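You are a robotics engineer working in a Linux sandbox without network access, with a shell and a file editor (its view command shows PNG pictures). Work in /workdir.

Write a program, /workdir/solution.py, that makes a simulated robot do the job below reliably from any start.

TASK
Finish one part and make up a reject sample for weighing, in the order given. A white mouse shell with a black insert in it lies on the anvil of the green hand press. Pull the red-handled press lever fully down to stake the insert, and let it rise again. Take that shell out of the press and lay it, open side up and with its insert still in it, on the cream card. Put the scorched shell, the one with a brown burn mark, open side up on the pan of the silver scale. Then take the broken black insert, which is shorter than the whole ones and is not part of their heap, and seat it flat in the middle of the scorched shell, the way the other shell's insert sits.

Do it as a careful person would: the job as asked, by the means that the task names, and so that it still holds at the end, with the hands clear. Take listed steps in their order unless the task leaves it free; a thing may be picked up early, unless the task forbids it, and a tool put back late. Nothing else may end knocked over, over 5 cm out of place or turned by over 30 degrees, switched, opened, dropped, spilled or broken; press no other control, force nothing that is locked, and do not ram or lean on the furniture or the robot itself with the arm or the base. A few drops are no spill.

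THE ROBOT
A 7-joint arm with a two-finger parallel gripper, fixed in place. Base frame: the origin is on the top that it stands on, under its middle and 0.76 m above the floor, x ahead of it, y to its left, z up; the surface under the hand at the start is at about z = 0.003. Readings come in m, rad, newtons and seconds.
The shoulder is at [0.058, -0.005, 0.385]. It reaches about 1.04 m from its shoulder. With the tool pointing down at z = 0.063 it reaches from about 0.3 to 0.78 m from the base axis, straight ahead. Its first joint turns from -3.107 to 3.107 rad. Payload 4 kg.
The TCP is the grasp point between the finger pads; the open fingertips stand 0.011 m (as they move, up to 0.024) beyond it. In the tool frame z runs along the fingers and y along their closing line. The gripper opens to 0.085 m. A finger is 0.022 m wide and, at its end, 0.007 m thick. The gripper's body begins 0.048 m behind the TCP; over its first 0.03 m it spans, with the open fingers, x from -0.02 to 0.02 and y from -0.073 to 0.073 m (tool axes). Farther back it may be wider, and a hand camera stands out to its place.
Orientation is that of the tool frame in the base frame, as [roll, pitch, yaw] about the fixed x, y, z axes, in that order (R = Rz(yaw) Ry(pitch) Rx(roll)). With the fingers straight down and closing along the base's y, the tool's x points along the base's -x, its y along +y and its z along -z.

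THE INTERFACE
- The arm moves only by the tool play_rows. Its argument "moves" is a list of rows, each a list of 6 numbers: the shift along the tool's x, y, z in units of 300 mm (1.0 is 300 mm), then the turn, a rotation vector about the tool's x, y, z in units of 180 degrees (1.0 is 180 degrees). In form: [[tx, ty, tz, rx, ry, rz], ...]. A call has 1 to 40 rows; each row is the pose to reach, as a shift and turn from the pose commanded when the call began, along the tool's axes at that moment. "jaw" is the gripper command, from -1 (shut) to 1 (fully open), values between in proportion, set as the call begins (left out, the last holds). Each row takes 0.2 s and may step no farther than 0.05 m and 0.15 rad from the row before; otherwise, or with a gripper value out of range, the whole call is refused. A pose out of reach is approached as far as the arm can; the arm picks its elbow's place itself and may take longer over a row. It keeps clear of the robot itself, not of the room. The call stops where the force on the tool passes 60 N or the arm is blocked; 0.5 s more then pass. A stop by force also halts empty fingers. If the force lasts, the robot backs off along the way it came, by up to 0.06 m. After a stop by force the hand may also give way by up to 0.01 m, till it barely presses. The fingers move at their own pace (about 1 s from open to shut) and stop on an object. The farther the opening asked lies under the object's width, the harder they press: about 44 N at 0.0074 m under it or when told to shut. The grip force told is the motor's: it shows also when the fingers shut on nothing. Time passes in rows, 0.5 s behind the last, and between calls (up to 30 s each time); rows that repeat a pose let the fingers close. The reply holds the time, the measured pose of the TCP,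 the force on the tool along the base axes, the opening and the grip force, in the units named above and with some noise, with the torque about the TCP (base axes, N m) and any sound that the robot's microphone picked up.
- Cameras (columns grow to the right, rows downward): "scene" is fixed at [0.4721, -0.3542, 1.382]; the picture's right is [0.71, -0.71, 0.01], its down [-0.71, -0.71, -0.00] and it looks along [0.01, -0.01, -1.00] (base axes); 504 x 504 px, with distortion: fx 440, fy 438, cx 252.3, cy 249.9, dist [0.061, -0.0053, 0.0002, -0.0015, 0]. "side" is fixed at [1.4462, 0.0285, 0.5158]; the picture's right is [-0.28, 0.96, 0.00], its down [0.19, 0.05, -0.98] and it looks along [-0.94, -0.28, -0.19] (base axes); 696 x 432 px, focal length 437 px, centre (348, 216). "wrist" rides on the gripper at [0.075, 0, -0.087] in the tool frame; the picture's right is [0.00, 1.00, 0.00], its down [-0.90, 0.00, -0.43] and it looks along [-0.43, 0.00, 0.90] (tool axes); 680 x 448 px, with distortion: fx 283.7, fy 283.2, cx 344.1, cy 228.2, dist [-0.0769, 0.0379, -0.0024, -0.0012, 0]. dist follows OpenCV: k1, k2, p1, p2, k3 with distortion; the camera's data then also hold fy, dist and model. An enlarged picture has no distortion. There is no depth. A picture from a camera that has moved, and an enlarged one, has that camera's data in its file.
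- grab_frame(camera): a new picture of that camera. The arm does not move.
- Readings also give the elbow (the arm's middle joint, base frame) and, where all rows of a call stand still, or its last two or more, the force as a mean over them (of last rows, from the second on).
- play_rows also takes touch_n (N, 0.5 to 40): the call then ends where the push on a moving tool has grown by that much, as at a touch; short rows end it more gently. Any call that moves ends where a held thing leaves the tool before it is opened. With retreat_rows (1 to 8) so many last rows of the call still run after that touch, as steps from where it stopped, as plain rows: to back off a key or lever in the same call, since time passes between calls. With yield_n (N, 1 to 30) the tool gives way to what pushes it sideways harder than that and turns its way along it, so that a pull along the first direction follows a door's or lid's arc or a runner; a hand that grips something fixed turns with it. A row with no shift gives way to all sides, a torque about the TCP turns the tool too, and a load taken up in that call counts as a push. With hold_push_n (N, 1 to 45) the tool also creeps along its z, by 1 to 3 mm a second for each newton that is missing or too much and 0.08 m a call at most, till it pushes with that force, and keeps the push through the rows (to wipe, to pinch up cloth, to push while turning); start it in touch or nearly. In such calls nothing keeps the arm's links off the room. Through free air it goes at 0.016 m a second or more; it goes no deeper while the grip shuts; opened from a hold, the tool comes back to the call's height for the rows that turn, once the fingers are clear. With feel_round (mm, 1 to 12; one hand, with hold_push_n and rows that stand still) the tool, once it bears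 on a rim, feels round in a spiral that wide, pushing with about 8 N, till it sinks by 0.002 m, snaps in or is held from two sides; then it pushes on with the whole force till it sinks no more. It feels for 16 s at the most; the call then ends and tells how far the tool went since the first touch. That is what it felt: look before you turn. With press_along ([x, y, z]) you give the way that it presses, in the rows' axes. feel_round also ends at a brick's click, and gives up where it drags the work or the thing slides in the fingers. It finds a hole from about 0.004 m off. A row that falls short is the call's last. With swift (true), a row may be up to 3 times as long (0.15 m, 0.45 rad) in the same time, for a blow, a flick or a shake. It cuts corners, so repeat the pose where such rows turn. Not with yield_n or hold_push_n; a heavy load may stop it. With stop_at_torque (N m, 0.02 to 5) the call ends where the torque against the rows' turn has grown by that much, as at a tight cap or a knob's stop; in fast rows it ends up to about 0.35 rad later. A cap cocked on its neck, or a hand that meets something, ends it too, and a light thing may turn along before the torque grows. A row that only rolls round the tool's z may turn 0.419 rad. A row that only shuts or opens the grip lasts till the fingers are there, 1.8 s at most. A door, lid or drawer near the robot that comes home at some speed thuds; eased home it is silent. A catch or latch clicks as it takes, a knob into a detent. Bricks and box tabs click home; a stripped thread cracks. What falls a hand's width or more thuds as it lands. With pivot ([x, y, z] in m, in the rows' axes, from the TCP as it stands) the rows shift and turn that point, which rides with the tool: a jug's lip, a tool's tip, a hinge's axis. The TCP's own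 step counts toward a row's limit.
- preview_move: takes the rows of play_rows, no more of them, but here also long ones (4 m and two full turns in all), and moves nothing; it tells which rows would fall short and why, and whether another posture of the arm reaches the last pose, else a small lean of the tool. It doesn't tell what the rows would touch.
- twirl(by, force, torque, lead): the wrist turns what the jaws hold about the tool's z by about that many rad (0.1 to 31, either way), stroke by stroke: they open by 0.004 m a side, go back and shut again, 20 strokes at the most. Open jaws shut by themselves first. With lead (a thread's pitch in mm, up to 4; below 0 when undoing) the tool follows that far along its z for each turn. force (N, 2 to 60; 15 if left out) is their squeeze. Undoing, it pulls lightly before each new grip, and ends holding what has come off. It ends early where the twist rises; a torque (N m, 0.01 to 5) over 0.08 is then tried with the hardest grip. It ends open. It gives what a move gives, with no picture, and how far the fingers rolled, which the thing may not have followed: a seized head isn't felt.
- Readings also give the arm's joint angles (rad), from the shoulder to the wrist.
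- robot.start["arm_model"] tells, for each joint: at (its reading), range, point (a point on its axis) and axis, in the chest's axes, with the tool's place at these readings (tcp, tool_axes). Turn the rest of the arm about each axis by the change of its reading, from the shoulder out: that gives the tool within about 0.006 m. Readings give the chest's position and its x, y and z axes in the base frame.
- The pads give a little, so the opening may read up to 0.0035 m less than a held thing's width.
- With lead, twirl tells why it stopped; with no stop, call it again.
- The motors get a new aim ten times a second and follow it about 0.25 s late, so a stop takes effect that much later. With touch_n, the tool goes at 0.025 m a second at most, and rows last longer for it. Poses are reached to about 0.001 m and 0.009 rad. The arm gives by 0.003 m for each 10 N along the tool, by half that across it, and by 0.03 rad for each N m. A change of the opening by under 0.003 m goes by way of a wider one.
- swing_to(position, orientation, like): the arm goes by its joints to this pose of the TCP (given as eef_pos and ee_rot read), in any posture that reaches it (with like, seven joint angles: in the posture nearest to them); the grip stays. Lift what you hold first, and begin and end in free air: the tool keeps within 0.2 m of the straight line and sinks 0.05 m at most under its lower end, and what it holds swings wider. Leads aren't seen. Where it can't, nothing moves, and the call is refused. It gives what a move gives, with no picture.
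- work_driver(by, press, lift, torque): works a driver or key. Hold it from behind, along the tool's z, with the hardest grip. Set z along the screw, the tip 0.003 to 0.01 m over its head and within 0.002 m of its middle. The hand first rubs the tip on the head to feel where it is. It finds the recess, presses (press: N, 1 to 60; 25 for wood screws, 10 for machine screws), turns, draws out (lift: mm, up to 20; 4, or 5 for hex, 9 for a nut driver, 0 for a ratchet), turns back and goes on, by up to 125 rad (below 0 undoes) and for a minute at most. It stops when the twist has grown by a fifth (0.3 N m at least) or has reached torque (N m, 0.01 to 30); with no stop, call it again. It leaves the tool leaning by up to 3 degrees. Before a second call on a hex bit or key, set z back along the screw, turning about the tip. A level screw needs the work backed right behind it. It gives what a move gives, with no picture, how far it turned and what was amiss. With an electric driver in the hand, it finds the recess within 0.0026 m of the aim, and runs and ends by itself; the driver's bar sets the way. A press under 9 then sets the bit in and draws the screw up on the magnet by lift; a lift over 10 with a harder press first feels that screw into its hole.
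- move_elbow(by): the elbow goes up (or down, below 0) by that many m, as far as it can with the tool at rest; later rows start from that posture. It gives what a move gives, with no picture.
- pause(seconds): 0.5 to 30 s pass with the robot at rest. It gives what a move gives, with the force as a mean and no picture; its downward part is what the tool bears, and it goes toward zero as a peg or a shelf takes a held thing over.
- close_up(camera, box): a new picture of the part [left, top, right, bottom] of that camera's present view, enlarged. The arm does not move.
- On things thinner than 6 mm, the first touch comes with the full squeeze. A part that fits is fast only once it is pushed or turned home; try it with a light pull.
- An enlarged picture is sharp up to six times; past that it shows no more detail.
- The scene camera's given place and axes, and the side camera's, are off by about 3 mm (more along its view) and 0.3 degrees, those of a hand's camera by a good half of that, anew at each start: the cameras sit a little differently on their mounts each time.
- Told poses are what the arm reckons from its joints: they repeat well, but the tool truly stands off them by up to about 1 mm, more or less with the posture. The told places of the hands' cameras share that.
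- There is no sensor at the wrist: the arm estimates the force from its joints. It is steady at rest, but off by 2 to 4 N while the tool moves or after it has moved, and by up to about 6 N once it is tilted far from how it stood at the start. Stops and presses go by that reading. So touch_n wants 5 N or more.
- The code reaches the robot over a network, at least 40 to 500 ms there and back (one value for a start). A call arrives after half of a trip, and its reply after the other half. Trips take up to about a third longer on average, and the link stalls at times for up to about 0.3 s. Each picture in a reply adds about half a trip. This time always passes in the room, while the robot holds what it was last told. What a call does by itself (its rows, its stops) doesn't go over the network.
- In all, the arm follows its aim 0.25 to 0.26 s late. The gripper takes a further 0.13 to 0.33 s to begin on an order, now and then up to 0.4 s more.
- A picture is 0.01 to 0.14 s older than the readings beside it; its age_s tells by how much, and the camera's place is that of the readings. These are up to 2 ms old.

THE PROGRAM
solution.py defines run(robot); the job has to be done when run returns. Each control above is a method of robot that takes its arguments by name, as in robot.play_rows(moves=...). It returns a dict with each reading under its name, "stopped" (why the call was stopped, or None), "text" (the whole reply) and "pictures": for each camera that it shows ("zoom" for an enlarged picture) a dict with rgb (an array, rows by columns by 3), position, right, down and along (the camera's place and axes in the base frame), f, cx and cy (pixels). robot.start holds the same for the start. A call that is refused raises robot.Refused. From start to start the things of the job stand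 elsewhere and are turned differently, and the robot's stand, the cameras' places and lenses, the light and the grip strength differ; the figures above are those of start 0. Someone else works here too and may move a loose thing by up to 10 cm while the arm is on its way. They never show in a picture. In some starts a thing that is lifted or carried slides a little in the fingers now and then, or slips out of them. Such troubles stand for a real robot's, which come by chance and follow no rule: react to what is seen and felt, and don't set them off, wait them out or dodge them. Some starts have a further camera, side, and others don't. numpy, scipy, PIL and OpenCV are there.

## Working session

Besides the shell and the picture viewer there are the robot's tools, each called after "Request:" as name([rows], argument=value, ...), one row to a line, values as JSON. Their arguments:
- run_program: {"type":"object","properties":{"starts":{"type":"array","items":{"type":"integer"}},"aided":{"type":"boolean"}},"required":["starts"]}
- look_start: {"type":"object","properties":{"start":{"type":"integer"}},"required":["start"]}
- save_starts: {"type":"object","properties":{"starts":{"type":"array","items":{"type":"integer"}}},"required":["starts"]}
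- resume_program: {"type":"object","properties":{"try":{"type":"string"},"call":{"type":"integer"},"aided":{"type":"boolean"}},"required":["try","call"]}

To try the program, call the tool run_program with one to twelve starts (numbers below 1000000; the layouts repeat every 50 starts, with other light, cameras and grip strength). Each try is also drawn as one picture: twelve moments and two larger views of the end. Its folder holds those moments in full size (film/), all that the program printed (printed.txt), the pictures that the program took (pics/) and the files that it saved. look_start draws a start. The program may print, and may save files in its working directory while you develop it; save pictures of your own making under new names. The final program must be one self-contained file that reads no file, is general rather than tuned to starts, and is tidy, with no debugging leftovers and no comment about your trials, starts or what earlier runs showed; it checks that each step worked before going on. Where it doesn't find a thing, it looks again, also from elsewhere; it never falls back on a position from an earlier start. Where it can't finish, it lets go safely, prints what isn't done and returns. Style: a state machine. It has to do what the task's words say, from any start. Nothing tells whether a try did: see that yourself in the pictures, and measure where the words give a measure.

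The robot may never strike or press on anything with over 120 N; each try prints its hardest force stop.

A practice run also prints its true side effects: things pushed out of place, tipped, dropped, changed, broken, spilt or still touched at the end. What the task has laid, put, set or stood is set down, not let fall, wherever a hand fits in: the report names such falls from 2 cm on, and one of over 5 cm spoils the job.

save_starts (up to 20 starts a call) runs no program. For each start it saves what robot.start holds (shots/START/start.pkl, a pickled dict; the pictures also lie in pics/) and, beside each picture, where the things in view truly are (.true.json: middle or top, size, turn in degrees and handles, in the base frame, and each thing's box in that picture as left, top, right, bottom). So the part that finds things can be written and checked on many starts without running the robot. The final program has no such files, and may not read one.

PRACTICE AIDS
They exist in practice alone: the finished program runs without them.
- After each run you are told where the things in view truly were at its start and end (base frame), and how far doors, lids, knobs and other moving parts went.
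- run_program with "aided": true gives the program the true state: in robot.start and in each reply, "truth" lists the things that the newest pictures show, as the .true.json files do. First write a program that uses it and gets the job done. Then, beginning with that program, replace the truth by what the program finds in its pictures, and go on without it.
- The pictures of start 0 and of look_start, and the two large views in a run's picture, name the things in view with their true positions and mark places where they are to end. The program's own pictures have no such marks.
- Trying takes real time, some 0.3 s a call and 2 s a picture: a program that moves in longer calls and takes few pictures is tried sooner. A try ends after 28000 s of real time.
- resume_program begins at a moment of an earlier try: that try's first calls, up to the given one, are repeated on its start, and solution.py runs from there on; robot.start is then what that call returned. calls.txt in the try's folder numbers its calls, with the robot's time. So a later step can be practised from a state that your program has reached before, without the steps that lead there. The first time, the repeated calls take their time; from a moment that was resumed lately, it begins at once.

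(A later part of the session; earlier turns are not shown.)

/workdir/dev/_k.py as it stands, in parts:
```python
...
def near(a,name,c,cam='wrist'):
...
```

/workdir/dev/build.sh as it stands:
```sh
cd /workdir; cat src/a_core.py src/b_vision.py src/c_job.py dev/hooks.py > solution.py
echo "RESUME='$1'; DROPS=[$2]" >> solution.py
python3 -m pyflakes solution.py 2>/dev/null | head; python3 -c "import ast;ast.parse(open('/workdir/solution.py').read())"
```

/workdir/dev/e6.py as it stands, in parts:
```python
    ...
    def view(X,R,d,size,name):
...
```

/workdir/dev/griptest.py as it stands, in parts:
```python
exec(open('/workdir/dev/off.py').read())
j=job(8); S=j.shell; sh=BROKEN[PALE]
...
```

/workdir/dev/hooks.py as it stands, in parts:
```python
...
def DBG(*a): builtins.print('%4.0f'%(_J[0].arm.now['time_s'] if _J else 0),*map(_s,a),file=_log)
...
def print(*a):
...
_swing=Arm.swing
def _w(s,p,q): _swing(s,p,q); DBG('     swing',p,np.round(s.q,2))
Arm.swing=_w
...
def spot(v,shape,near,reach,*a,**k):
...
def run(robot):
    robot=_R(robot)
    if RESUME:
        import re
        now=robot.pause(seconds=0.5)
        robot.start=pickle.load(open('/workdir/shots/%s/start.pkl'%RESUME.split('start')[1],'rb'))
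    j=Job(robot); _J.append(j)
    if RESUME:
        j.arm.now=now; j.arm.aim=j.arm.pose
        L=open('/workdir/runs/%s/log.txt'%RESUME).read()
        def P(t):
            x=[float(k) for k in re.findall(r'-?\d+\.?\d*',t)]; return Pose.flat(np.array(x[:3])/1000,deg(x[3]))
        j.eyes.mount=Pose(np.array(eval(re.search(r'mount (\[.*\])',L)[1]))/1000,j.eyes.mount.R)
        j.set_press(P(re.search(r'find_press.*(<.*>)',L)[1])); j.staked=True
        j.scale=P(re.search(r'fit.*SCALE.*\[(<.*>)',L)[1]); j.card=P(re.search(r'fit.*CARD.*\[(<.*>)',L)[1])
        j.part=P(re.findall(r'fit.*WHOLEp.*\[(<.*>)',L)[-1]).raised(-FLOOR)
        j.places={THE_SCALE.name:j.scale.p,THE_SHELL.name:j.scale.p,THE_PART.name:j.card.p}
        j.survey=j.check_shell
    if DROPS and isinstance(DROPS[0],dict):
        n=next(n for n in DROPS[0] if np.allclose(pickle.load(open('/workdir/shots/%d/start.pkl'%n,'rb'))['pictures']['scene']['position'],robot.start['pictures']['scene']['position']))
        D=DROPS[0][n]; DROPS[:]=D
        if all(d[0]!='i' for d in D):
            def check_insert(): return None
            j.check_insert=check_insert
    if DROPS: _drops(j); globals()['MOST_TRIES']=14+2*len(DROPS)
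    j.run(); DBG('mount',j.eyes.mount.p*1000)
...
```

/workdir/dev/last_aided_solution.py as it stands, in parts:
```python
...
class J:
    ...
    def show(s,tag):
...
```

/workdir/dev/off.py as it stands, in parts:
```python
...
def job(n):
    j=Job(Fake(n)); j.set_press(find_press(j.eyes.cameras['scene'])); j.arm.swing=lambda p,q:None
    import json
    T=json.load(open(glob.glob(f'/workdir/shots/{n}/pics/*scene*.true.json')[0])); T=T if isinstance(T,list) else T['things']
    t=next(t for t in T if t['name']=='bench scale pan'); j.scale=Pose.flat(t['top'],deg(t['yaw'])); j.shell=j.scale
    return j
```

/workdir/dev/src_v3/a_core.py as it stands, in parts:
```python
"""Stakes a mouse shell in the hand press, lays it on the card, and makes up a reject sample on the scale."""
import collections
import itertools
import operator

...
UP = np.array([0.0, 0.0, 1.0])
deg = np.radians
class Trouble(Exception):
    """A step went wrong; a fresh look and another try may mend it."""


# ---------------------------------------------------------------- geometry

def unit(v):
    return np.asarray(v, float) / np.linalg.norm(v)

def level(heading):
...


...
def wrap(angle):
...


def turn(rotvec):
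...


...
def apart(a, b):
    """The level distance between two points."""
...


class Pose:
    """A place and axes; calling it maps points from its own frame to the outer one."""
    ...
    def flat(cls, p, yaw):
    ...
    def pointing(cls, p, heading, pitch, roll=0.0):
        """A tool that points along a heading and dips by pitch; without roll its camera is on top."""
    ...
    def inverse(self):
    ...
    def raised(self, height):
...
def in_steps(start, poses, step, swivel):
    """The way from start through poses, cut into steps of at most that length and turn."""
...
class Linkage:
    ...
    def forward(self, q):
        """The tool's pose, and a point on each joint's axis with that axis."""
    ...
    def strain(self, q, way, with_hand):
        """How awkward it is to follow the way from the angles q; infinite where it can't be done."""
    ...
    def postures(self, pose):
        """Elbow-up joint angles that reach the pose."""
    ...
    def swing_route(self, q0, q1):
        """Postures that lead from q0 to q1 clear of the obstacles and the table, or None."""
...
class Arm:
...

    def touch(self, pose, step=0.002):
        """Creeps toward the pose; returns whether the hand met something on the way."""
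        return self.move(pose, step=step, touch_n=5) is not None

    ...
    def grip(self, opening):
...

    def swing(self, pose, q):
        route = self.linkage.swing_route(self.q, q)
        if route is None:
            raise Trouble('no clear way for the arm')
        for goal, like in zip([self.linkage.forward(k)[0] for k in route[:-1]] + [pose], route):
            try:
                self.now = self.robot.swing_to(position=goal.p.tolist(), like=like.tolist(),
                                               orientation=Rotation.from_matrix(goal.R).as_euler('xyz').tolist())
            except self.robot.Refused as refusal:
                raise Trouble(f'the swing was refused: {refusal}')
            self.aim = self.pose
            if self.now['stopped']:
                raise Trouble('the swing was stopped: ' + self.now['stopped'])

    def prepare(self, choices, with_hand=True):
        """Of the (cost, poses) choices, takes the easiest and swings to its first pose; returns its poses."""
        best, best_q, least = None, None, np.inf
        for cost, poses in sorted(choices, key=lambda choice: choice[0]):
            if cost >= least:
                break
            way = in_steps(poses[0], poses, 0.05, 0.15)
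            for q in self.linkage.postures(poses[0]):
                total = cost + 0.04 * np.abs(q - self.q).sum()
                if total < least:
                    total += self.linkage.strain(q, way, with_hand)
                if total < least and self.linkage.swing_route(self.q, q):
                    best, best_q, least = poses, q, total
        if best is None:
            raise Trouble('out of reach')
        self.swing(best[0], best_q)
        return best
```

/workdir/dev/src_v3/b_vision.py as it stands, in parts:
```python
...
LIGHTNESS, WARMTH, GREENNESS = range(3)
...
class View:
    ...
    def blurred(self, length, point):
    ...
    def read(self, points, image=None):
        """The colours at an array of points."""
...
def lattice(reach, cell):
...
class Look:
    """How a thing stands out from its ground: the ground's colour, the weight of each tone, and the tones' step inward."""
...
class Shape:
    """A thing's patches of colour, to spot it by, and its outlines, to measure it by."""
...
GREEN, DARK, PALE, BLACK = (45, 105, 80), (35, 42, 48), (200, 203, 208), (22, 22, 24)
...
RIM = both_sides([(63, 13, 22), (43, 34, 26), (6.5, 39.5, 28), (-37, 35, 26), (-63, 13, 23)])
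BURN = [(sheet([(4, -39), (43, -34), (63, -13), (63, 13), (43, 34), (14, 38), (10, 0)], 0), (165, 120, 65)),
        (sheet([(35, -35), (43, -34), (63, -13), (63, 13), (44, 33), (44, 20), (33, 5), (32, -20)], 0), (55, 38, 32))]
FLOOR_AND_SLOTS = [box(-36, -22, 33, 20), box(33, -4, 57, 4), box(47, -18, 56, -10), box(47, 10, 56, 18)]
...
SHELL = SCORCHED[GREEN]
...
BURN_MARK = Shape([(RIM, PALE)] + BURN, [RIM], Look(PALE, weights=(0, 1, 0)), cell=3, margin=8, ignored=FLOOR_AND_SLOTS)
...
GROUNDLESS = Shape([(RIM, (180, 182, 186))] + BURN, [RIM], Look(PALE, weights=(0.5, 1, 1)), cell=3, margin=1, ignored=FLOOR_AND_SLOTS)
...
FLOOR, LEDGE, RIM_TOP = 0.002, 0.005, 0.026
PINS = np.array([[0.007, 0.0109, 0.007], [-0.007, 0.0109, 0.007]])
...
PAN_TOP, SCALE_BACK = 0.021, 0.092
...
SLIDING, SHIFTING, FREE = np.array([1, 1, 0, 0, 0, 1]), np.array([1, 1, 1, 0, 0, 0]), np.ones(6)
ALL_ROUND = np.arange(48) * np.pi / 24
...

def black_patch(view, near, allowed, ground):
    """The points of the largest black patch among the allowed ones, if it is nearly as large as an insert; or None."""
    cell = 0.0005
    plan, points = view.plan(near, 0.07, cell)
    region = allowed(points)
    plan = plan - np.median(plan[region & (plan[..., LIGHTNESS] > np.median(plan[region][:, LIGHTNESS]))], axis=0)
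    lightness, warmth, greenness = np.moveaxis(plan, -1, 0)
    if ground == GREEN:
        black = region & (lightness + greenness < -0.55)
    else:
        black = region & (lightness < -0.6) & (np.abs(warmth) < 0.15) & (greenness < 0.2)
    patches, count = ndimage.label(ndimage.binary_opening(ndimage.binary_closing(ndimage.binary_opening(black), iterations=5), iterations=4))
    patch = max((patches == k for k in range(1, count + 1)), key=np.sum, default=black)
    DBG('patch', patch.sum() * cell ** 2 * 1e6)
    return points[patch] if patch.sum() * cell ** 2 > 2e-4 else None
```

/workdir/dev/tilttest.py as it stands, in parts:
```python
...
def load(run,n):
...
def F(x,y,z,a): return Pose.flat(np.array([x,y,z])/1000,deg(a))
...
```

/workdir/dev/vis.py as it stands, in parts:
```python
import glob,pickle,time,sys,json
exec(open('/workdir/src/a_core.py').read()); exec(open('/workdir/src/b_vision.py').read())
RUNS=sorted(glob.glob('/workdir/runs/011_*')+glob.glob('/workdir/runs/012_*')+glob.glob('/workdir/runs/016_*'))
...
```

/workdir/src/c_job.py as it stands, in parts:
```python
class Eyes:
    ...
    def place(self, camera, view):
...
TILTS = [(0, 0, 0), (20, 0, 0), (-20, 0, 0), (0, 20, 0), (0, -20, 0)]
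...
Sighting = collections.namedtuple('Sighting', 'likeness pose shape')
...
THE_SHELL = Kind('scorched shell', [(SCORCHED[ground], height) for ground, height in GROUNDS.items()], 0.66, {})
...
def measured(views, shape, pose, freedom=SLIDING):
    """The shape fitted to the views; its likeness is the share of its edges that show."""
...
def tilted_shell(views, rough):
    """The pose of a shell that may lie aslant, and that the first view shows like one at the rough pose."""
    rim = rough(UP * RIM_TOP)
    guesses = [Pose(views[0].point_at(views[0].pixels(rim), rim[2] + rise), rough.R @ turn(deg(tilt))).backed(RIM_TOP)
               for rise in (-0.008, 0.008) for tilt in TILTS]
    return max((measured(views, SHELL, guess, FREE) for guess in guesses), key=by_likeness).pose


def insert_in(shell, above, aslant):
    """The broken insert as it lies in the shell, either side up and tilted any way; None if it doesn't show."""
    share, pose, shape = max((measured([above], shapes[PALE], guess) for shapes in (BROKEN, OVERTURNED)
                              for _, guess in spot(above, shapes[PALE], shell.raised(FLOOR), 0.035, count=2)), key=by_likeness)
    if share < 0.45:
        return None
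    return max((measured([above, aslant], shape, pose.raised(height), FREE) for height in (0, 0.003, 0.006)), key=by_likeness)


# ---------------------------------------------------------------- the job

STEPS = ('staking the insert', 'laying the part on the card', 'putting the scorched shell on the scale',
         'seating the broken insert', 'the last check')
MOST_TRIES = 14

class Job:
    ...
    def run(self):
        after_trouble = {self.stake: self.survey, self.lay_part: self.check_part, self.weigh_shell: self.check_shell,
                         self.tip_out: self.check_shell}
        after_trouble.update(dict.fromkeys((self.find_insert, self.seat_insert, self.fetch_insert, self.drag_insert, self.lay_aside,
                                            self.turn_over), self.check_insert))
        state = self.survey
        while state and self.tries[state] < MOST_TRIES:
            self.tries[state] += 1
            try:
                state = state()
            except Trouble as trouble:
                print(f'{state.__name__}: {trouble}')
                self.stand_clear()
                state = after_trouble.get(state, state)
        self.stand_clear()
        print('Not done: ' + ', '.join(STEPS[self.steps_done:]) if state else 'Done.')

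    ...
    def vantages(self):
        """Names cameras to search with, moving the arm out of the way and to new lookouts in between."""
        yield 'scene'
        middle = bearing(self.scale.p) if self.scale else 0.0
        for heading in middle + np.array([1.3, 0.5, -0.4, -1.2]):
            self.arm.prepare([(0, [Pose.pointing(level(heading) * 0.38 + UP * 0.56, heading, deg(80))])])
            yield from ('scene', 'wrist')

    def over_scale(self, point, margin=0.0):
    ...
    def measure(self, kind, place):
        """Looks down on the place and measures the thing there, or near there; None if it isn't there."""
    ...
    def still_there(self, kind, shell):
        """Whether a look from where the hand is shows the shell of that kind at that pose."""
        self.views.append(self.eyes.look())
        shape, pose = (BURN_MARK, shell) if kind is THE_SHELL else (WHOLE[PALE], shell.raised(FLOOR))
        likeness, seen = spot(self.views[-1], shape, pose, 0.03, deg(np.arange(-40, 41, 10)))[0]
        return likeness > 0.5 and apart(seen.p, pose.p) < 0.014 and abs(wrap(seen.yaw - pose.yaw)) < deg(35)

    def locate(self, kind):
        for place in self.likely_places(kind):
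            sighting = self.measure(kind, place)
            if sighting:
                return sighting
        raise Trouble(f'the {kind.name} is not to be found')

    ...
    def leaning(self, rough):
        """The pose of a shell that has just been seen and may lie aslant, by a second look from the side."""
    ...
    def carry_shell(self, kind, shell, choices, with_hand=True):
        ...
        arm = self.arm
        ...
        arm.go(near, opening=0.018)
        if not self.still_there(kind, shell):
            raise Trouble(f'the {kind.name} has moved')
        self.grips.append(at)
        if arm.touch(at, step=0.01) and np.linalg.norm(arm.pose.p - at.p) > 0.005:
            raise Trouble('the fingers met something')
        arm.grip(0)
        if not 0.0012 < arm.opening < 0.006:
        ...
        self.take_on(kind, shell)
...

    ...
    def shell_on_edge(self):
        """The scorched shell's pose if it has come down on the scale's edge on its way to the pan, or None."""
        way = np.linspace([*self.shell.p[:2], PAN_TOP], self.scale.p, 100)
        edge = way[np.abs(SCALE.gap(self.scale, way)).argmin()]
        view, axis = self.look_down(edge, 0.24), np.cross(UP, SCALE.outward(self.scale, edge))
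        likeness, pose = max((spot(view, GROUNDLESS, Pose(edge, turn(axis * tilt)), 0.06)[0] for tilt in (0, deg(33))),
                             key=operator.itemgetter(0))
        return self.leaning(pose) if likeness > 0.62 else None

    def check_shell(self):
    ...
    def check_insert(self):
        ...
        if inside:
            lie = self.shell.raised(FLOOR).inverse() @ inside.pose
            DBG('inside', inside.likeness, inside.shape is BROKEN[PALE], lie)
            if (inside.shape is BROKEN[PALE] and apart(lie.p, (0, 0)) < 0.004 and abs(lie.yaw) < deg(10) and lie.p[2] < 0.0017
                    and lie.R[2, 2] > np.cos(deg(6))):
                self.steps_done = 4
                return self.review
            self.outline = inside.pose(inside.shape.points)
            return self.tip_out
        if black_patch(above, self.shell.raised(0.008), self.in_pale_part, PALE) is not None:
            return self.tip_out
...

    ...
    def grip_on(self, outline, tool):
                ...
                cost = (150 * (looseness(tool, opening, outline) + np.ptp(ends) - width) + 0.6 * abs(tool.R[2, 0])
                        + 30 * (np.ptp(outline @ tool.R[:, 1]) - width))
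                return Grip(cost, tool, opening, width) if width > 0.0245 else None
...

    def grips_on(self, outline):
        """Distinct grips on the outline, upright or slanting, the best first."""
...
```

View /tmp/a.png

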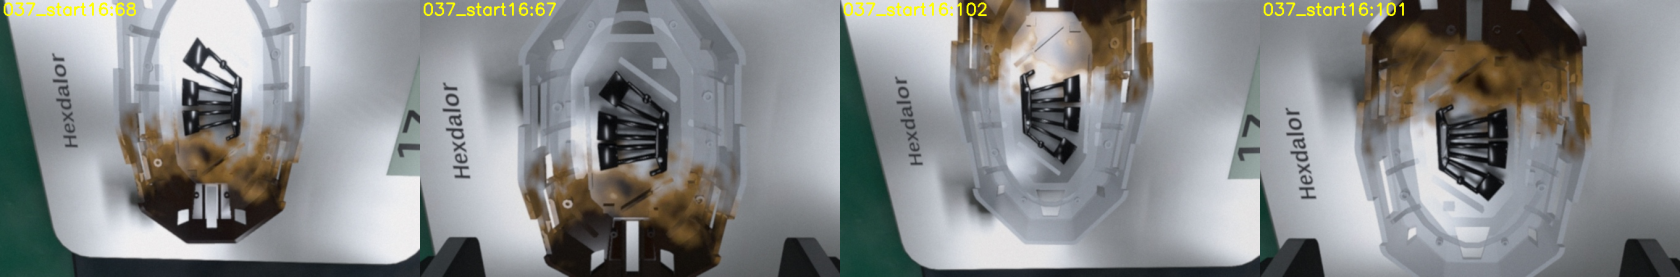

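```bash
cd /workdir && python3 - <<'E'
p='/workdir/src/c_job.py'; s=open(p).read()
a=s.index("def insert_in(shell"); b=s.index("# ---------------------------------------------------------------- the job")
s=s[:a]+'''def insert_in(shell, above, aslant):
    """The broken insert as it lies in the shell, either side up and tilted any way; None if it doesn't show."""
    seat = shell.raised(FLOOR)
    guesses = [(BROKEN[PALE], seat)] + [(shapes[PALE], spot(above, shapes[PALE], seat, 0.03, turns)[0][1])
                                        for shapes in (BROKEN, OVERTURNED) for turns in np.split(ALL_ROUND, 4)]
    share, pose, shape = max((measured([above], *guess) for guess in guesses), key=by_likeness)
    if share < 0.55:
        return None
    return max((measured([above, aslant], shape, pose.raised(height), FREE) for height in (0, 0.003, 0.006)), key=by_likeness)


'''+s[b:]
open(p,'w').write(s)
E
cat > dev/seattest.py <<'E'
__name__='x'; exec(open('/workdir/dev/tilttest.py').read())
from multiprocessing import Pool
def P(t):
    x=[float(k) for k in re.findall(r'-?\d+\.?\d*',t)]; return F(*x[:4])
cases=[]
for f in sorted(glob.glob('/workdir/runs/0[23]*/log.txt')):
    L=open(f).read().split('\n'); run=f.split('/')[3]
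    for i,l in enumerate(L):
        if '== check_insert' in l:
            blk=[]
            for m in L[i+1:]:
                if ' == ' in m: break
                blk.append(m)
            st=[m for m in blk if 'still_there' in m and 'True' in m]; fv=[re.search(r'fit \[view(\d+)\]',m) for m in blk]; fv=[int(m[1]) for m in fv if m]
            tr=[m for m in blk if 'TRUE insert' in m]; ts=[m for m in blk if 'TRUE seat' in m]
            if st and fv and ts:
                seat=P(re.search('<.*?>',ts[-1])[0]); lie=None
                if tr:
                    T=P(re.search('<.*?>',tr[-1])[0])
                    if apart(T.p,seat.p)<0.05: lie=(*np.round(seat.inverse()(T.p)*1000),round(np.degrees(wrap(T.yaw-seat.yaw))),int(tr[-1].split('> ')[1].split()[0]))
                cases.append((run,fv[0],re.search('<.*?>',st[0])[0],lie))
def one(c):
    run,n,sh,lie=c; sh=P(sh)
    try: above,asl=load(run,n),load(run,n-1)
    except Exception: return None
    r=insert_in(sh,above,asl)
    if not r: return (run,n,lie,None)
    q=sh.raised(FLOOR).inverse()@r.pose; holes=PINS*[1,1,0]; d=(q(holes)-holes)*1000
    return (run,n,lie,(round(r.likeness,2),r.shape is BROKEN[PALE],round(np.linalg.norm(d[:,:2],axis=1).max(),1),round(d[:,2].mean(),1),round(q.p[2]*1000,1),round(np.degrees(np.arccos(q.R[2,2])),1)))
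cv2.setNumThreads(1)
if 1:
    import os
    R=[one(c) for c in cases[int(sys.argv[1])::int(sys.argv[2])]]
    pickle.dump(R,open('/tmp/seat%s.pkl'%sys.argv[1],'wb'))
E
nproc; N=$(nproc); time (for k in $(seq 0 $((N-1))); do OMP_NUM_THREADS=1 python3 dev/seattest.py $k $N & done; wait)
cat > dev/seatshow.py <<'E'
import pickle,glob,numpy as np
R=sorted([r for f in glob.glob('/tmp/seat*.pkl') for r in pickle.load(open(f,'rb')) if r],key=lambda r:r[:2])
E=[r for r in R if r[2] is None]; print('empty',len(E),'false',[r for r in E if r[3]])
seated=[r for r in R if r[2] and abs(r[2][0])<=2 and abs(r[2][1])<=2 and r[2][2]<=2.5 and r[2][4]<3]
A=np.array([r[3] for r in seated if r[3]],float); print('seated',len(seated),len(A),'min',A.min(0),'max',A.max(0),'p90',np.percentile(A,90,axis=0))
for r in R:
    if r[2] and r not in seated: print(r[0],r[1],[int(x) for x in r[2]],r[3] and [float(x) for x in r[3]])
E
python3 dev/seatshow.py
```

```text
2
empty 226 false []
seated 26 26 min [ 0.95  1.    0.1  -1.8  -1.9   0.2 ] max [ 0.98  1.    1.5   1.2   1.9  12.3 ] p90 [0.98 1.   1.35 0.65 0.9  3.5 ]
022_start12 5 [-2, -1, 5, 3, 12] [0.97, 1.0, 1.8, 1.5, 0.8, 6.7]
022_start12 8 [-4, -1, 5, 3, 11] [0.98, 1.0, 5.0, 4.6, 2.0, 14.1]
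023_start8 19 [0, 5, 5, 22, 14] [0.98, 1.0, 9.1, 5.4, 2.7, 14.5]
025_start8 17 [0, 0, 5, 4, 12] [0.98, 1.0, 0.8, 5.8, 3.5, 12.3]
025_start8 20 [0, -2, 5, 7, 11] [0.98, 1.0, 6.9, 5.7, 3.5, 11.6]
025_start8 23 [5, -4, 2, -2, 2] [0.97, 1.0, 11.0, 0.6, 0.3, 1.9]
025_start8 26 [5, -3, 3, -2, 3] [0.97, 1.0, 9.6, 1.1, 0.7, 2.3]
025_start8 29 [5, -4, 3, -3, 4] [0.97, 1.0, 9.1, 0.9, 0.8, 0.8]
025_start8 32 [5, -3, 3, -3, 5] [0.96, 1.0, 8.2, 1.8, 1.3, 3.0]
027_start8 18 [-1, -7, 4, 2, 173] [0.96, 0.0, 32.0, 2.9, 2.2, 3.8]
027_start8 21 [-1, -9, 4, -4, 172] [0.97, 0.0, 33.9, 2.6, 1.7, 4.8]
027_start8 54 [4, 4, 5, 18, 12] [0.98, 1.0, 6.1, 5.9, 3.7, 12.1]
027_start8 57 [5, 2, 6, 40, 4] [0.97, 1.0, 10.7, 5.4, 4.9, 4.2]
028_start8 105 [9, 1, 5, -16, 13] [0.97, 1.0, 13.0, 5.7, 3.1, 13.9]
028_start8 108 [-2, -3, 4, 23, 6] [0.94, 1.0, 9.2, 0.9, 2.4, 8.2]
036_start32 45 [-3, -4, 4, 0, 7] [0.98, 1.0, 4.8, 0.0, 1.3, 7.0]
036_start32 48 [-14, -11, 7, 5, 11] [0.97, 1.0, 17.3, 1.3, 3.2, 11.2]
036_start32 51 [-7, -6, 4, -3, 7] [0.97, 1.0, 11.0, -0.6, 1.2, 9.6]
036_start32 64 [-15, -4, 5, -2, 1] [0.96, 1.0, 14.4, 2.2, 2.1, 0.5]
037_start13 58 [3, 8, 4, -1, 8] [0.96, 1.0, 9.6, 3.0, 1.8, 6.7]
037_start14 46 [3, -4, 4, -10, 6] [0.97, 1.0, 7.7, -0.3, 1.0, 7.4]
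037_start16 39 [-1, -37, 28, 1, 11] None
037_start17 39 [-13, 6, 5, 76, 7] [0.97, 1.0, 29.2, 4.9, 3.4, 8.7]
037_start18 52 [10, 2, 6, -39, 16] [0.96, 1.0, 18.3, 6.0, 3.0, 15.9]
037_start19 39 [8, 5, 6, -25, 16] [0.97, 1.0, 15.4, 6.6, 3.3, 17.7]
real	3m10.036s
user	6m14.837s
sys	0m1.741s
```

```bash
cd /workdir && cat > dev/stilltest.py <<'E'
__name__='x'; exec(open('/workdir/dev/tilttest.py').read()); cv2.setNumThreads(1)
def P(t):
    x=[float(k) for k in re.findall(r'-?\d+\.?\d*',t)]; return F(*x[:4])
rows=[]
for f in sorted(glob.glob('/workdir/runs/03[3-9]*/log.txt')):
    L=open(f).read().split('\n'); run=f.split('/')[3]
    for i,l in enumerate(L):
        if 'still_there scorched' in l and 'BURN_MARK' in L[i-1]:
            ts=[m for m in L[i-6:i] if 'TRUE seat' in m]
            if not ts: continue
            T=P(re.search('<.*?>',ts[-1])[0]); sh=P(re.search('<.*?>',l)[0]); n=int(re.search(r'view(\d+)',L[i-1])[1]); v=load(run,n)
            wide=spot(v,BURN_MARK,sh,0.03,deg(np.arange(-40,41,10)))[0][0]; nar=spot(v,BURN_MARK,sh,0.009,deg(np.arange(-20,21,10)))[0][0]
            rows.append((apart(T.p,sh.p)*1000,nar,wide,'True' in l,run[:3]+run[9:],n))
ok=sorted([r for r in rows if r[0]<6],key=lambda r:r[1]); print(len(ok),'unmoved, lowest narrow:',[('%.2f'%r[1],'%.2f'%r[2],r[3],r[4],r[5]) for r in ok[:8]])
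print('biggest wide-narrow',['%.2f'%x for x in sorted(r[2]-r[1] for r in ok)[-8:]])
for r in sorted(rows):
    if r[0]>=6: print('moved %.0f narrow %.2f wide %.2f'%r[:3],r[3:])
E
python3 dev/stilltest.py; grep -h "!!" runs/03[3-9]*/log.txt | sed 's/^ *[0-9]* //' | grep -v "TEST DROP" | cut -c1-70 | sort | uniq -c | sort -rn
```

```text
197 unmoved, lowest narrow: [('0.45', '0.68', True, '0357', 35), ('0.61', '0.61', True, '03716', 76), ('0.62', '0.68', True, '0355', 33), ('0.62', '0.66', True, '0354', 34), ('0.62', '0.68', False, '03715', 31), ('0.62', '0.68', False, '03715', 36), ('0.62', '0.62', True, '0353', 47), ('0.62', '0.62', True, '0353', 33)]
biggest wide-narrow ['0.05', '0.05', '0.05', '0.06', '0.06', '0.06', '0.06', '0.22']
moved 8 narrow 0.75 wide 0.75 (True, '03632', 46)
moved 9 narrow 0.76 wide 0.76 (True, '03632', 49)
moved 17 narrow 0.74 wide 0.76 (False, '03632', 52)
moved 52 narrow 0.12 wide 0.47 (False, '03711', 20)
moved 57 narrow 0.35 wide 0.52 (False, '03713', 20)
moved 59 narrow -0.09 wide 0.42 (False, '0347', 25)
moved 61 narrow 0.30 wide 0.57 (False, '03624', 28)
moved 68 narrow -0.18 wide 0.33 (False, '03715', 20)
moved 91 narrow 0.40 wide 0.57 (False, '03635', 20)
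moved 92 narrow 0.31 wide 0.48 (False, '0356', 28)
     26 !! Done.
     12 !! lay_part: the finished part has moved
     11 !! weigh_shell: the scorched shell has moved
     11 !! seat_insert: it slipped out of the fingers
      6 !! check_shell: the scorched shell is not to be found
      5 !! weigh_shell: the fingers met something
      4 !! lay_part: it slipped out of the fingers
      4 !! find_insert: the swing was refused: it found no way there; nothing 
      4 !! fetch_insert: the fingers did not get the insert
      4 !! fetch_insert: out of reach
      4 !! drag_insert: the fingers did not get the insert
      4 !! Not done: seating the broken insert, the last check
      4 !! Not done: putting the scorched shell on the scale, seating the brok
      3 !! tip_out: it slipped out of the fingers
      3 !! seat_insert: the fingers did not get the insert
      3 !! Not done: laying the part on the card, putting the scorched shell o
      2 !! weigh_shell: it slipped out of the fingers
      1 !! drag_insert: the fingers met something
      1 !! drag_insert: it slipped out of the fingers
```

```bash
cd /workdir && cat > dev/shelltest.py <<'E'
__name__='x'; exec(open('/workdir/dev/tilttest.py').read()); cv2.setNumThreads(1)
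def P(t):
    x=[float(k) for k in re.findall(r'-?\d+\.?\d*',t)]; return F(*x[:4])
rows=[]
for f in sorted(glob.glob('/workdir/runs/03[4-9]*/log.txt')):
    L=open(f).read().split('\n'); run=f.split('/')[3]; T=None
    for i,l in enumerate(L):
        if 'TRUE seat' in l: T=P(re.search('<.*?>',l)[0])
        m=re.search(r'sightings view(\d+) scorched shell \[(.*?)\] 0.13 ->(.*)',l)
        if m and T:
            v=load(run,int(m[1])); near=np.array(eval(m[2])); old=re.findall(r'\((0\.\d+)',m[3]); h=max(0,T.p[2]-0.002)
            r=spot(v,GROUNDLESS,Pose.flat([*near[:2],PAN_TOP*(h>0.015)],0),0.13,count=3)
            true=[x for x in r if apart(x[1].p,T.p)<0.02 and abs(wrap(x[1].yaw-T.yaw))<0.4]; false=[x[0] for x in r if apart(x[1].p,T.p)>0.06]
            share=measured([v],SHELL,true[0][1]).likeness if true else 0
            rows.append((true[0][0] if true else 0,max(false,default=0),float(old[0]) if old else 0,share,round(apart(near,T.p)*1000),run[:3]+run[9:],int(m[1])))
print(len(rows))
for r in sorted(rows)[:22]: print('true %.2f false %.2f old %.2f share %.2f'%r[:4],r[4:])
print('top false',['%.2f'%x for x in sorted(r[1] for r in rows)[-10:]])
E
python3 dev/shelltest.py
```

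```text
142
true 0.00 false 0.57 old 0.00 share 0.00 (29, '0346', 34)
true 0.00 false 0.58 old 0.00 share 0.00 (29, '0346', 48)
true 0.00 false 0.58 old 0.00 share 0.00 (12, '03513', 43)
true 0.00 false 0.60 old 0.00 share 0.00 (12, '0346', 44)
true 0.00 false 0.61 old 0.00 share 0.00 (12, '0346', 30)
true 0.00 false 0.63 old 0.00 share 0.00 (232, '0346', 53)
true 0.00 false 0.63 old 0.00 share 0.00 (232, '0346', 39)
true 0.00 false 0.65 old 0.00 share 0.00 (266, '0344', 60)
true 0.00 false 0.65 old 0.00 share 0.00 (266, '0344', 46)
true 0.53 false 0.59 old 0.00 share 0.57 (13, '0356', 37)
true 0.54 false 0.59 old 0.00 share 0.52 (7, '0355', 30)
true 0.66 false 0.60 old 0.00 share 0.53 (14, '0357', 32)
true 0.71 false 0.60 old 0.00 share 0.59 (9, '03719', 59)
true 0.72 false 0.60 old 0.00 share 0.64 (9, '03719', 77)
true 0.72 false 0.60 old 0.00 share 0.64 (9, '03719', 74)
true 0.73 false 0.60 old 0.00 share 0.67 (9, '03719', 71)
true 0.73 false 0.59 old 0.00 share 0.69 (9, '03719', 56)
true 0.74 false 0.60 old 0.00 share 0.70 (9, '03719', 53)
true 0.74 false 0.64 old 0.00 share 0.65 (66, '03719', 63)
true 0.74 false 0.58 old 0.00 share 0.70 (4, '03719', 47)
true 0.74 false 0.62 old 0.00 share 0.66 (66, '03719', 65)
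true 0.74 false 0.61 old 0.00 share 0.71 (66, '03719', 44)
top false ['0.64', '0.64', '0.64', '0.64', '0.64', '0.65', '0.65', '0.65', '0.65', '0.65']
```

```bash
cd /workdir && cat > dev/shelltest2.py <<'E'
__name__='x'; exec(open('/workdir/dev/tilttest.py').read()); cv2.setNumThreads(1)
def P(t):
    x=[float(k) for k in re.findall(r'-?\d+\.?\d*',t)]; return F(*x[:4])
C=[]
for f in sorted(glob.glob('/workdir/runs/03[5-9]*/log.txt')):
    L=open(f).read().split('\n'); run=f.split('/')[3]; T=None
    for i,l in enumerate(L):
        if 'TRUE seat' in l: T=P(re.search('<.*?>',l)[0])
        m=re.search(r'sightings view(\d+) (scorched shell|scale) \[(.*?)\] 0.13 ->(.*)',l)
        if m and T: C.append((run,int(m[1]),np.array(eval(m[3])),T,m[2]))
C=[c for k,c in enumerate(C) if c[0].endswith('19') or k%3==0]+[('037_start19',45,np.array([0.52,-0.25,0]),F(518,-260,23,-70),'s')]
for w,mg in eval(sys.argv[1]):
    G=Shape([(RIM,(180,182,186))]+BURN,[RIM],Look(PALE,weights=w),cell=3,margin=mg,ignored=FLOOR_AND_SLOTS); tr=[];fa=[]
    for run,n,near,T,k in C:
        v=load(run,n); r=spot(v,G,Pose.flat([*near[:2],PAN_TOP],0),0.13,count=3)
        if abs(T.p[2]-0.023)<0.002 and apart(near,T.p)<0.1: tr.append((max([x[0] for x in r if apart(x[1].p,T.p)<0.02],default=0),run[:3]+run[9:],n))
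        fa+=[(x[0],run[:3]+run[9:],n) for x in r if apart(x[1].p,T.p)>0.06]
    print(w,mg,len(tr),'true',[('%.2f'%a,b,c) for a,b,c in sorted(tr)[:4]],'false',[('%.2f'%a,b,c) for a,b,c in sorted(fa)[-3:]])
E
(python3 dev/shelltest2.py "[((0.5,1,1),1),((0.25,1,1),1),((0.25,1,0.3),1)]" & python3 dev/shelltest2.py "[((0.25,1,0.3),8),((0.1,1,0.5),4),((0,1,0),8)]"; wait)
```

```text
(0.5, 1, 1) 1 44 true [('0.60', '03719', 45), ('0.69', '03719', 42), ('0.70', '03719', 61), ('0.71', '03719', 59)] false [('0.64', '03713', 18), ('0.65', '03718', 23), ('0.65', '03719', 45)]
(0.25, 1, 1) 1 44 true [('0.64', '03719', 42), ('0.64', '03719', 45), ('0.64', '03719', 59), ('0.64', '03719', 21)] false [('0.63', '03512', 42), ('0.63', '03719', 63), ('0.64', '03715', 34)]
(0.25, 1, 0.3) 1 44 true [('0.64', '03719', 42), ('0.64', '03719', 59), ('0.64', '03719', 45), ('0.64', '03719', 21)] false [('0.78', '0353', 24), ('0.78', '03629', 18), ('0.78', '03715', 34)]
(0.25, 1, 0.3) 8 44 true [('0.54', '03719', 42), ('0.54', '03719', 45), ('0.55', '03719', 59), ('0.55', '03719', 61)] false [('0.63', '03512', 36), ('0.63', '0353', 24), ('0.63', '03512', 42)]
(0.1, 1, 0.5) 4 44 true [('0.00', '03719', 21), ('0.00', '03719', 42), ('0.00', '03719', 45), ('0.00', '03719', 59)] false [('0.69', '03512', 42), ('0.69', '0353', 24), ('0.69', '0355', 28)]
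(0, 1, 0) 8 44 true [('0.00', '03719', 21), ('0.00', '03719', 23), ('0.00', '03719', 42), ('0.00', '03719', 45)] false [('0.68', '03715', 21), ('0.69', '03715', 27), ('0.69', '0355', 28)]
```

```bash
cd /workdir && python3 - <<'E'
s=open('/workdir/dev/shelltest2.py').read()
a=s.index("for w,mg in eval")
s=s[:a]+'''
SP=np.array([(x,y,0.005) for x in (0.02,0.026,0.032) for y in np.linspace(-0.024,0.024,7)])
def burn(v,p):
    b,q=(np.median(v.read(p(SP*[e,1,1]),v.blurred(0.002,p.p))[...,WARMTH]) for e in (1,-1)); return b-q
tr=[];fa=[]
for run,n,near,T,k in C:
    v=load(run,n)
    for l,p in spot(v,GROUNDLESS,Pose.flat([*near[:2],PAN_TOP],0),0.13,count=3):
        if l<0.5: continue
        ok=apart(p.p,T.p)<0.025 and abs(wrap(p.yaw-T.yaw))<0.5
        (tr if ok else fa).append((round(float(burn(v,p)),2),round(l,2),run[:3]+run[9:],n,round(apart(p.p,T.p)*1000)))
print(len(tr),sorted(tr)[:6]); print(len(fa),sorted(fa)[-8:])
'''
open('/workdir/dev/shelltest3.py','w').write(s)
E
python3 dev/shelltest3.py
```

```text
76 [(0.11, 0.71, '03719', 21, 4), (0.16, 0.71, '03719', 59, 4), (0.16, 0.79, '03635', 33, 2), (0.17, 0.72, '03719', 77, 4), (0.18, 0.76, '03630', 21, 1), (0.18, 0.8, '03513', 49, 3)]
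119 [(0.53, 0.62, '03711', 23, 125), (0.53, 0.63, '03717', 18, 140), (0.54, 0.62, '03512', 36, 143), (0.55, 0.61, '0353', 43, 131), (0.55, 0.62, '03629', 18, 132), (0.56, 0.62, '03512', 42, 132), (0.56, 0.62, '0353', 24, 129), (1.02, 0.53, '03624', 5, 30)]
```

```bash
cd /workdir && python3 - <<'E'
s=open('/workdir/dev/shelltest3.py').read()
a=s.index("SP=np.array"); b=s.index("tr=[];fa=[]")
s=s[:a]+'''SP=np.array([(x,y,0.008) for x in np.linspace(0.015,0.04,6) for y in np.linspace(-0.028,0.028,9)])
def burn(v,p):
    w=v.colours[...,WARMTH]; white=np.median(w[v.colours[...,LIGHTNESS]>np.percentile(v.colours[...,LIGHTNESS],90)])
    return np.mean(v.read(p(SP),v.blurred(0.002,p.p))[...,WARMTH]>white+0.25)
'''+s[b:]
open('/workdir/dev/shelltest3.py','w').write(s)
E
python3 dev/shelltest3.py
```

```text
76 [(0.3, 0.71, '03719', 21, 4), (0.37, 0.71, '03719', 59, 4), (0.37, 0.72, '03719', 74, 4), (0.37, 0.72, '03719', 77, 4), (0.37, 0.73, '03719', 56, 4), (0.37, 0.73, '03719', 71, 4)]
119 [(0.3, 0.52, '0355', 28, 49), (0.3, 0.57, '0354', 28, 69), (0.41, 0.64, '03719', 63, 61), (0.46, 0.62, '03719', 46, 61), (0.48, 0.51, '03716', 77, 62), (0.48, 0.62, '03719', 65, 60), (0.54, 0.61, '03719', 44, 57), (0.67, 0.53, '03624', 5, 30)]
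```

```bash
cd /workdir && python3 - <<'E'
def sub(p,pairs):
    s=open(p).read()
    for a,b in pairs:
        assert s.count(a)==1,(s.count(a),a)
        s=s.replace(a,b)
    open(p,'w').write(s)
p='/workdir/src/a_core.py'; s=open(p).read()
a=s.index("    def swing(self, pose, q):")
s=s[:a]+'''    def swing(self, pose, q):
        """Goes by the joints to the pose, in the posture q; returns whether the robot found a way there."""
        route = self.linkage.swing_route(self.q, q)
        for goal, like in zip([self.linkage.forward(k)[0] for k in route[:-1]] + [pose], route):
            try:
                self.now = self.robot.swing_to(position=goal.p.tolist(), like=like.tolist(),
                                               orientation=Rotation.from_matrix(goal.R).as_euler('xyz').tolist())
            except self.robot.Refused:
                return False
            self.aim = self.pose
            if self.now['stopped']:
                raise Trouble('the swing was stopped: ' + self.now['stopped'])
        return True

    def easiest(self, choices, with_hand, barred):
        """The poses of the easiest of the (cost, poses) choices, and a posture to begin them in that isn't barred."""
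        best, least = None, np.inf
        for cost, poses in sorted(choices, key=operator.itemgetter(0)):
            if cost >= least:
                break
            way = in_steps(poses[0], poses, 0.05, 0.15)
            for q in self.linkage.postures(poses[0]):
                total = cost + 0.04 * np.abs(q - self.q).sum()
                if total < least and all(np.abs(q - other).max() > 0.25 for other in barred):
                    total += self.linkage.strain(q, way, with_hand)
                    if total < least and self.linkage.swing_route(self.q, q):
                        best, least = (poses, q), total
        if best is None:
            raise OutOfReach('out of reach')
        return best

    def prepare(self, choices, with_hand=True):
        """Of the (cost, poses) choices, takes the easiest and swings to its first pose; returns its poses."""
        barred = []
        while len(barred) < 5:
            poses, q = self.easiest(choices, with_hand, barred)
            if self.swing(poses[0], q):
                return poses
            barred.append(q)
        raise OutOfReach('no way for the arm')
'''
open(p,'w').write(s)
sub(p,[('''try may mend it."""

''','''try may mend it."""


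class OutOfReach(Trouble):
    """The arm can't get to a place."""

'''),
('''    def touch(self, pose, step=0.002):''','''    def touch(self, pose, step=0.002, force=5):'''),("touch_n=5) is not None","touch_n=force) is not None"),
("import collections\n","import collections\nimport contextlib\n")])
sub('/workdir/src/b_vision.py',[('''def black_patch(''','''def burn_shows(view, shell):
    """Whether the place of that shell's burn is warmer in colour than the palest things in the view."""
    lightness, warmth, _ = np.moveaxis(view.colours, -1, 0)
    white = np.median(warmth[lightness >= np.percentile(lightness, 90)])
    burn = shell(lattice(0.028, 0.007) * [0.45, 1, 0] + [0.028, 0, 0.008])
    return np.mean(view.read(burn, view.blurred(0.002, shell.p))[..., WARMTH] > white + 0.25) > 0.2


def black_patch(''')])
sub('/workdir/src/c_job.py',[
('''            self.arm.prepare([(0, [Pose.pointing(level(heading) * 0.38 + UP * 0.56, heading, deg(80))])])
            yield from ('scene', 'wrist')
''','''            with contextlib.suppress(OutOfReach):
                self.arm.prepare([(0, [Pose.pointing(level(heading) * 0.38 + UP * 0.56, heading, deg(80))])])
                yield from ('scene', 'wrist')
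'''),
('''            sighting = self.measure(kind, place)
            if sighting:
                return sighting
''','''            with contextlib.suppress(OutOfReach):
                sighting = self.measure(kind, place)
                if sighting:
                    return sighting
'''),
('''        likeness, seen = spot(self.views[-1], shape, pose, 0.03, deg(np.arange(-40, 41, 10)))[0]
        return likeness > 0.5 and apart(seen.p, pose.p) < 0.014 and abs(wrap(seen.yaw - pose.yaw)) < deg(35)
''','''        return spot(self.views[-1], shape, pose, 0.009, deg(np.arange(-30, 31, 10)))[0][0] > 0.5
'''),
('''        if not self.still_there(kind, shell):
            raise Trouble(f'the {kind.name} has moved')
        self.grips.append(at)
        if arm.touch(at, step=0.01) and''','''        self.grips.append(at)
        if not self.still_there(kind, shell):
            raise Trouble(f'the {kind.name} has moved')
        if arm.touch(at, step=0.01, force=8) and'''),
('''        """The scorched shell's pose if it has come down on the scale's edge on its way to the pan, or None."""
        way = np.linspace([*self.shell.p[:2], PAN_TOP], self.scale.p, 100)
''','''        """The scorched shell's pose if it has come down at the scale's edge on its last way, or None."""
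        way = np.linspace(self.shell.p, self.places[THE_SHELL.name], 100) * [1, 1, 0] + UP * PAN_TOP
'''),
('''        likeness, pose = max((spot(view, GROUNDLESS, Pose(edge, turn(axis * tilt)), 0.06)[0] for tilt in (0, deg(33))),
                             key=operator.itemgetter(0))
        return self.leaning(pose) if likeness > 0.62 else None
''','''        found = [Sighting(likeness, pose, GROUNDLESS) for tilt in (0, deg(33))
                 for likeness, pose in spot(view, GROUNDLESS, Pose(edge, turn(axis * tilt)), 0.075, count=3)
                 if likeness > 0.56 and burn_shows(view, pose)]
        return self.leaning(max(found, key=by_likeness).pose) if found else None
'''),
('''            lie = self.shell.raised(FLOOR).inverse() @ inside.pose
            DBG('inside', inside.likeness, inside.shape is BROKEN[PALE], lie)
            if (inside.shape is BROKEN[PALE] and apart(lie.p, (0, 0)) < 0.004 and abs(lie.yaw) < deg(10) and lie.p[2] < 0.0017
                    and lie.R[2, 2] > np.cos(deg(6))):
                self.steps_done = 4
                return self.review
            self.outline = inside.pose(inside.shape.points)
            return self.tip_out
''','''            DBG('inside', inside.likeness, inside.shape is BROKEN[PALE], self.shell.raised(FLOOR).inverse() @ inside.pose)
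            if inside.shape is BROKEN[PALE] and on_the_pins(inside.pose, self.shell):
                self.steps_done = 4
                return self.review
            self.outline = inside.pose(inside.shape.points)
            fair = [grip for grip in self.grips_on(self.outline) if grip.cost < 2.5]
            return self.fetch_insert if fair and self.tries[self.fetch_insert] < 2 else self.tip_out
'''),
('''def insert_in(shell, above''','''def on_the_pins(insert, shell):
    """Whether the holes in the insert's spine are round the shell's pins, and down on its floor."""
    holes = PINS * [1, 1, 0]
    miss = insert(holes) - shell.raised(FLOOR)(holes)
    return np.linalg.norm(miss[:, :2], axis=1).max() < 0.0028 and miss[:, 2].mean() < 0.0025


def insert_in(shell, above'''),
("+ 30 * (np.ptp(outline @ tool.R[:, 1]) - width))","+ 200 * (np.ptp(outline @ tool.R[:, 1]) - width))"),
])
s=open('/workdir/src/c_job.py').read()
a=s.index("        after_trouble = {"); b=s.index("        state = self.survey\n")
s=s[:a]+'''        checks = {self.survey: [self.stake],
                  self.check_part: [self.lay_part],
                  self.check_shell: [self.weigh_shell, self.tip_out, self.fetch_insert],
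                  self.check_insert: [self.find_insert, self.seat_insert, self.drag_insert, self.lay_aside, self.turn_over]}
        after_trouble = {state: check for check, states in checks.items() for state in states}
'''+s[b:]
s=s.replace("MOST_TRIES = 14","MOST_TRIES = 16")
open('/workdir/src/c_job.py','w').write(s)
sub('/workdir/dev/hooks.py',[("def _w(s,p,q): _swing(s,p,q); DBG('     swing',p,np.round(s.q,2))","def _w(s,p,q): r=_swing(s,p,q); DBG('     swing' if r else '!! swing refused',p,np.round(s.q,2)); return r"),("=14+2*len","=16+2*len")])
sub('/workdir/dev/off.py',[("lambda p,q:None","lambda p,q:True")])
E
sed -i 's/^for a in \[.*\]:$/for a in [(-2.5,-4,1.2,0,-7),(6,-7,0.7,0,-5),(-6,-14,3.2,7,-11),(1,1,3,5,12),(5,3,2,90),(-14.5,-3.3,2.2,-3),(0,58,-2,-5),(0,108,-23,1)]:/' dev/griptest.py; python3 dev/griptest.py; grep -n "def check_shell" -A14 src/c_job.py
```

```text
(-2.5, -4, 1.2, 0, -7) 3.5s [('1.51', 40, 0), ('3.31', 30, 30), ('3.73', 36, 0), ('4.06', 35, -30)]
(6, -7, 0.7, 0, -5) 3.2s [('3.13', 33, 30), ('3.27', 32, -30), ('3.93', 37, 0), ('4.60', 28, -30)]
(-6, -14, 3.2, 7, -11) 3.0s [('2.12', 33, 0), ('2.96', 37, 30), ('3.25', 28, -30), ('4.55', 28, 0)]
(1, 1, 3, 5, 12) 5.0s [('1.55', 44, 0), ('2.05', 33, 0), ('2.29', 34, 30), ('2.88', 33, -30)]
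(5, 3, 2, 90) 3.8s [('0.30', 28, -30), ('0.30', 28, 30), ('0.90', 28, 0), ('1.68', 34, 0)]
(-14.5, -3.3, 2.2, -3) 2.9s [('3.79', 35, 30), ('3.94', 29, -30), ('4.24', 34, 30), ('4.70', 36, -30)]
(0, 58, -2, -5) 3.1s [('0.58', 44, 0), ('1.46', 41, 0), ('2.59', 28, 0), ('2.92', 33, 30)]
(0, 108, -23, 1) 2.9s [('1.47', 43, 0), ('2.28', 33, 0), ('2.92', 32, 30), ('4.02', 25, 30)]
472:    def check_shell(self):
473-        self.scale = self.locate(THE_SCALE).pose
474-        found = shell = None
475-        if self.shell:
476-            found = self.measure(THE_SHELL, self.places[THE_SHELL.name])
477-            if not found or abs(SCALE.gap(self.scale, found.pose.p)) < 0.045:
478-                shell = self.shell_on_edge()
479-        self.shell = shell or (found or self.locate(THE_SHELL)).pose
480-        if apart(self.shell.p, self.scale.p) > 0.015:
481-            return self.weigh_shell
482-        self.steps_done = 3
483-        return self.check_insert
484-
485-    def weigh_shell(self):
486-        places = [(abs(swerve), self.scale @ Pose.flat([0, 0, 0], end + swerve)) for end in (0, np.pi)
```

```bash
cd /workdir && python3 - <<'E'
p='/workdir/dev/hooks.py'; s=open(p).read()
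s=s.replace("n=next(n for n in DROPS[0] if np.allclose(pickle.load(open('/workdir/shots/%d/start.pkl'%n,'rb'))['pictures']['scene']['position'],robot.start['pictures']['scene']['position']))","n=next((n for n in DROPS[0] if np.allclose(pickle.load(open('/workdir/shots/%d/start.pkl'%n,'rb'))['pictures']['scene']['position'],robot.start['pictures']['scene']['position'])),None)")
s=s.replace("D=DROPS[0][n]; DROPS[:]=D\n        if all(","D=DROPS[0].get(n,[]); DROPS[:]=D\n        if D and all(")
open(p,'w').write(s)
p='/workdir/src/c_job.py'; s=open(p).read()
s=s.replace("for rise in (-0.008, 0.008) for tilt in TILTS]","for rise in (-0.02, -0.008, 0.008) for tilt in TILTS]")
open(p,'w').write(s)
E
python3 dev/tilttest.py | head -6; sh dev/build.sh "" "{19:[('i',26)],16:[('i',20)]}"
```

```text
034_start3 <507.3 -542.8 15.2 y-30.7 t21.1> mid [ 503. -540.   28.] | 501 -539 32 y-31 t25 1.5s
034_start5 <413.5 -450.8 11.1 y-55.0 t11.5> mid [ 411. -450.   25.] | 410 -449 25 -57 13 1.5s
034_start12 <480.6 -524.2 10.0 y-60.7 t12.5> mid [ 478. -522.   24.] | 477 -522 25 -61 13 1.5s
034_start3 <534.8 -580.4 110.3 y-50.7 t21.2> mid [ 531. -577.  123.] | 530 -578 127 -51 18 1.8s
034_start7 <389.8 -495.3 3.6 y-64.0 t2.7> mid [ 390. -496.   18.] | 389 -495 18 -63 0 1.4s
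034_start10 <537.4 -190.1 8.0 y164.6 t23.5> mid [ 541. -186.   21.] | 541 -187 26 165 28 1.4s
```

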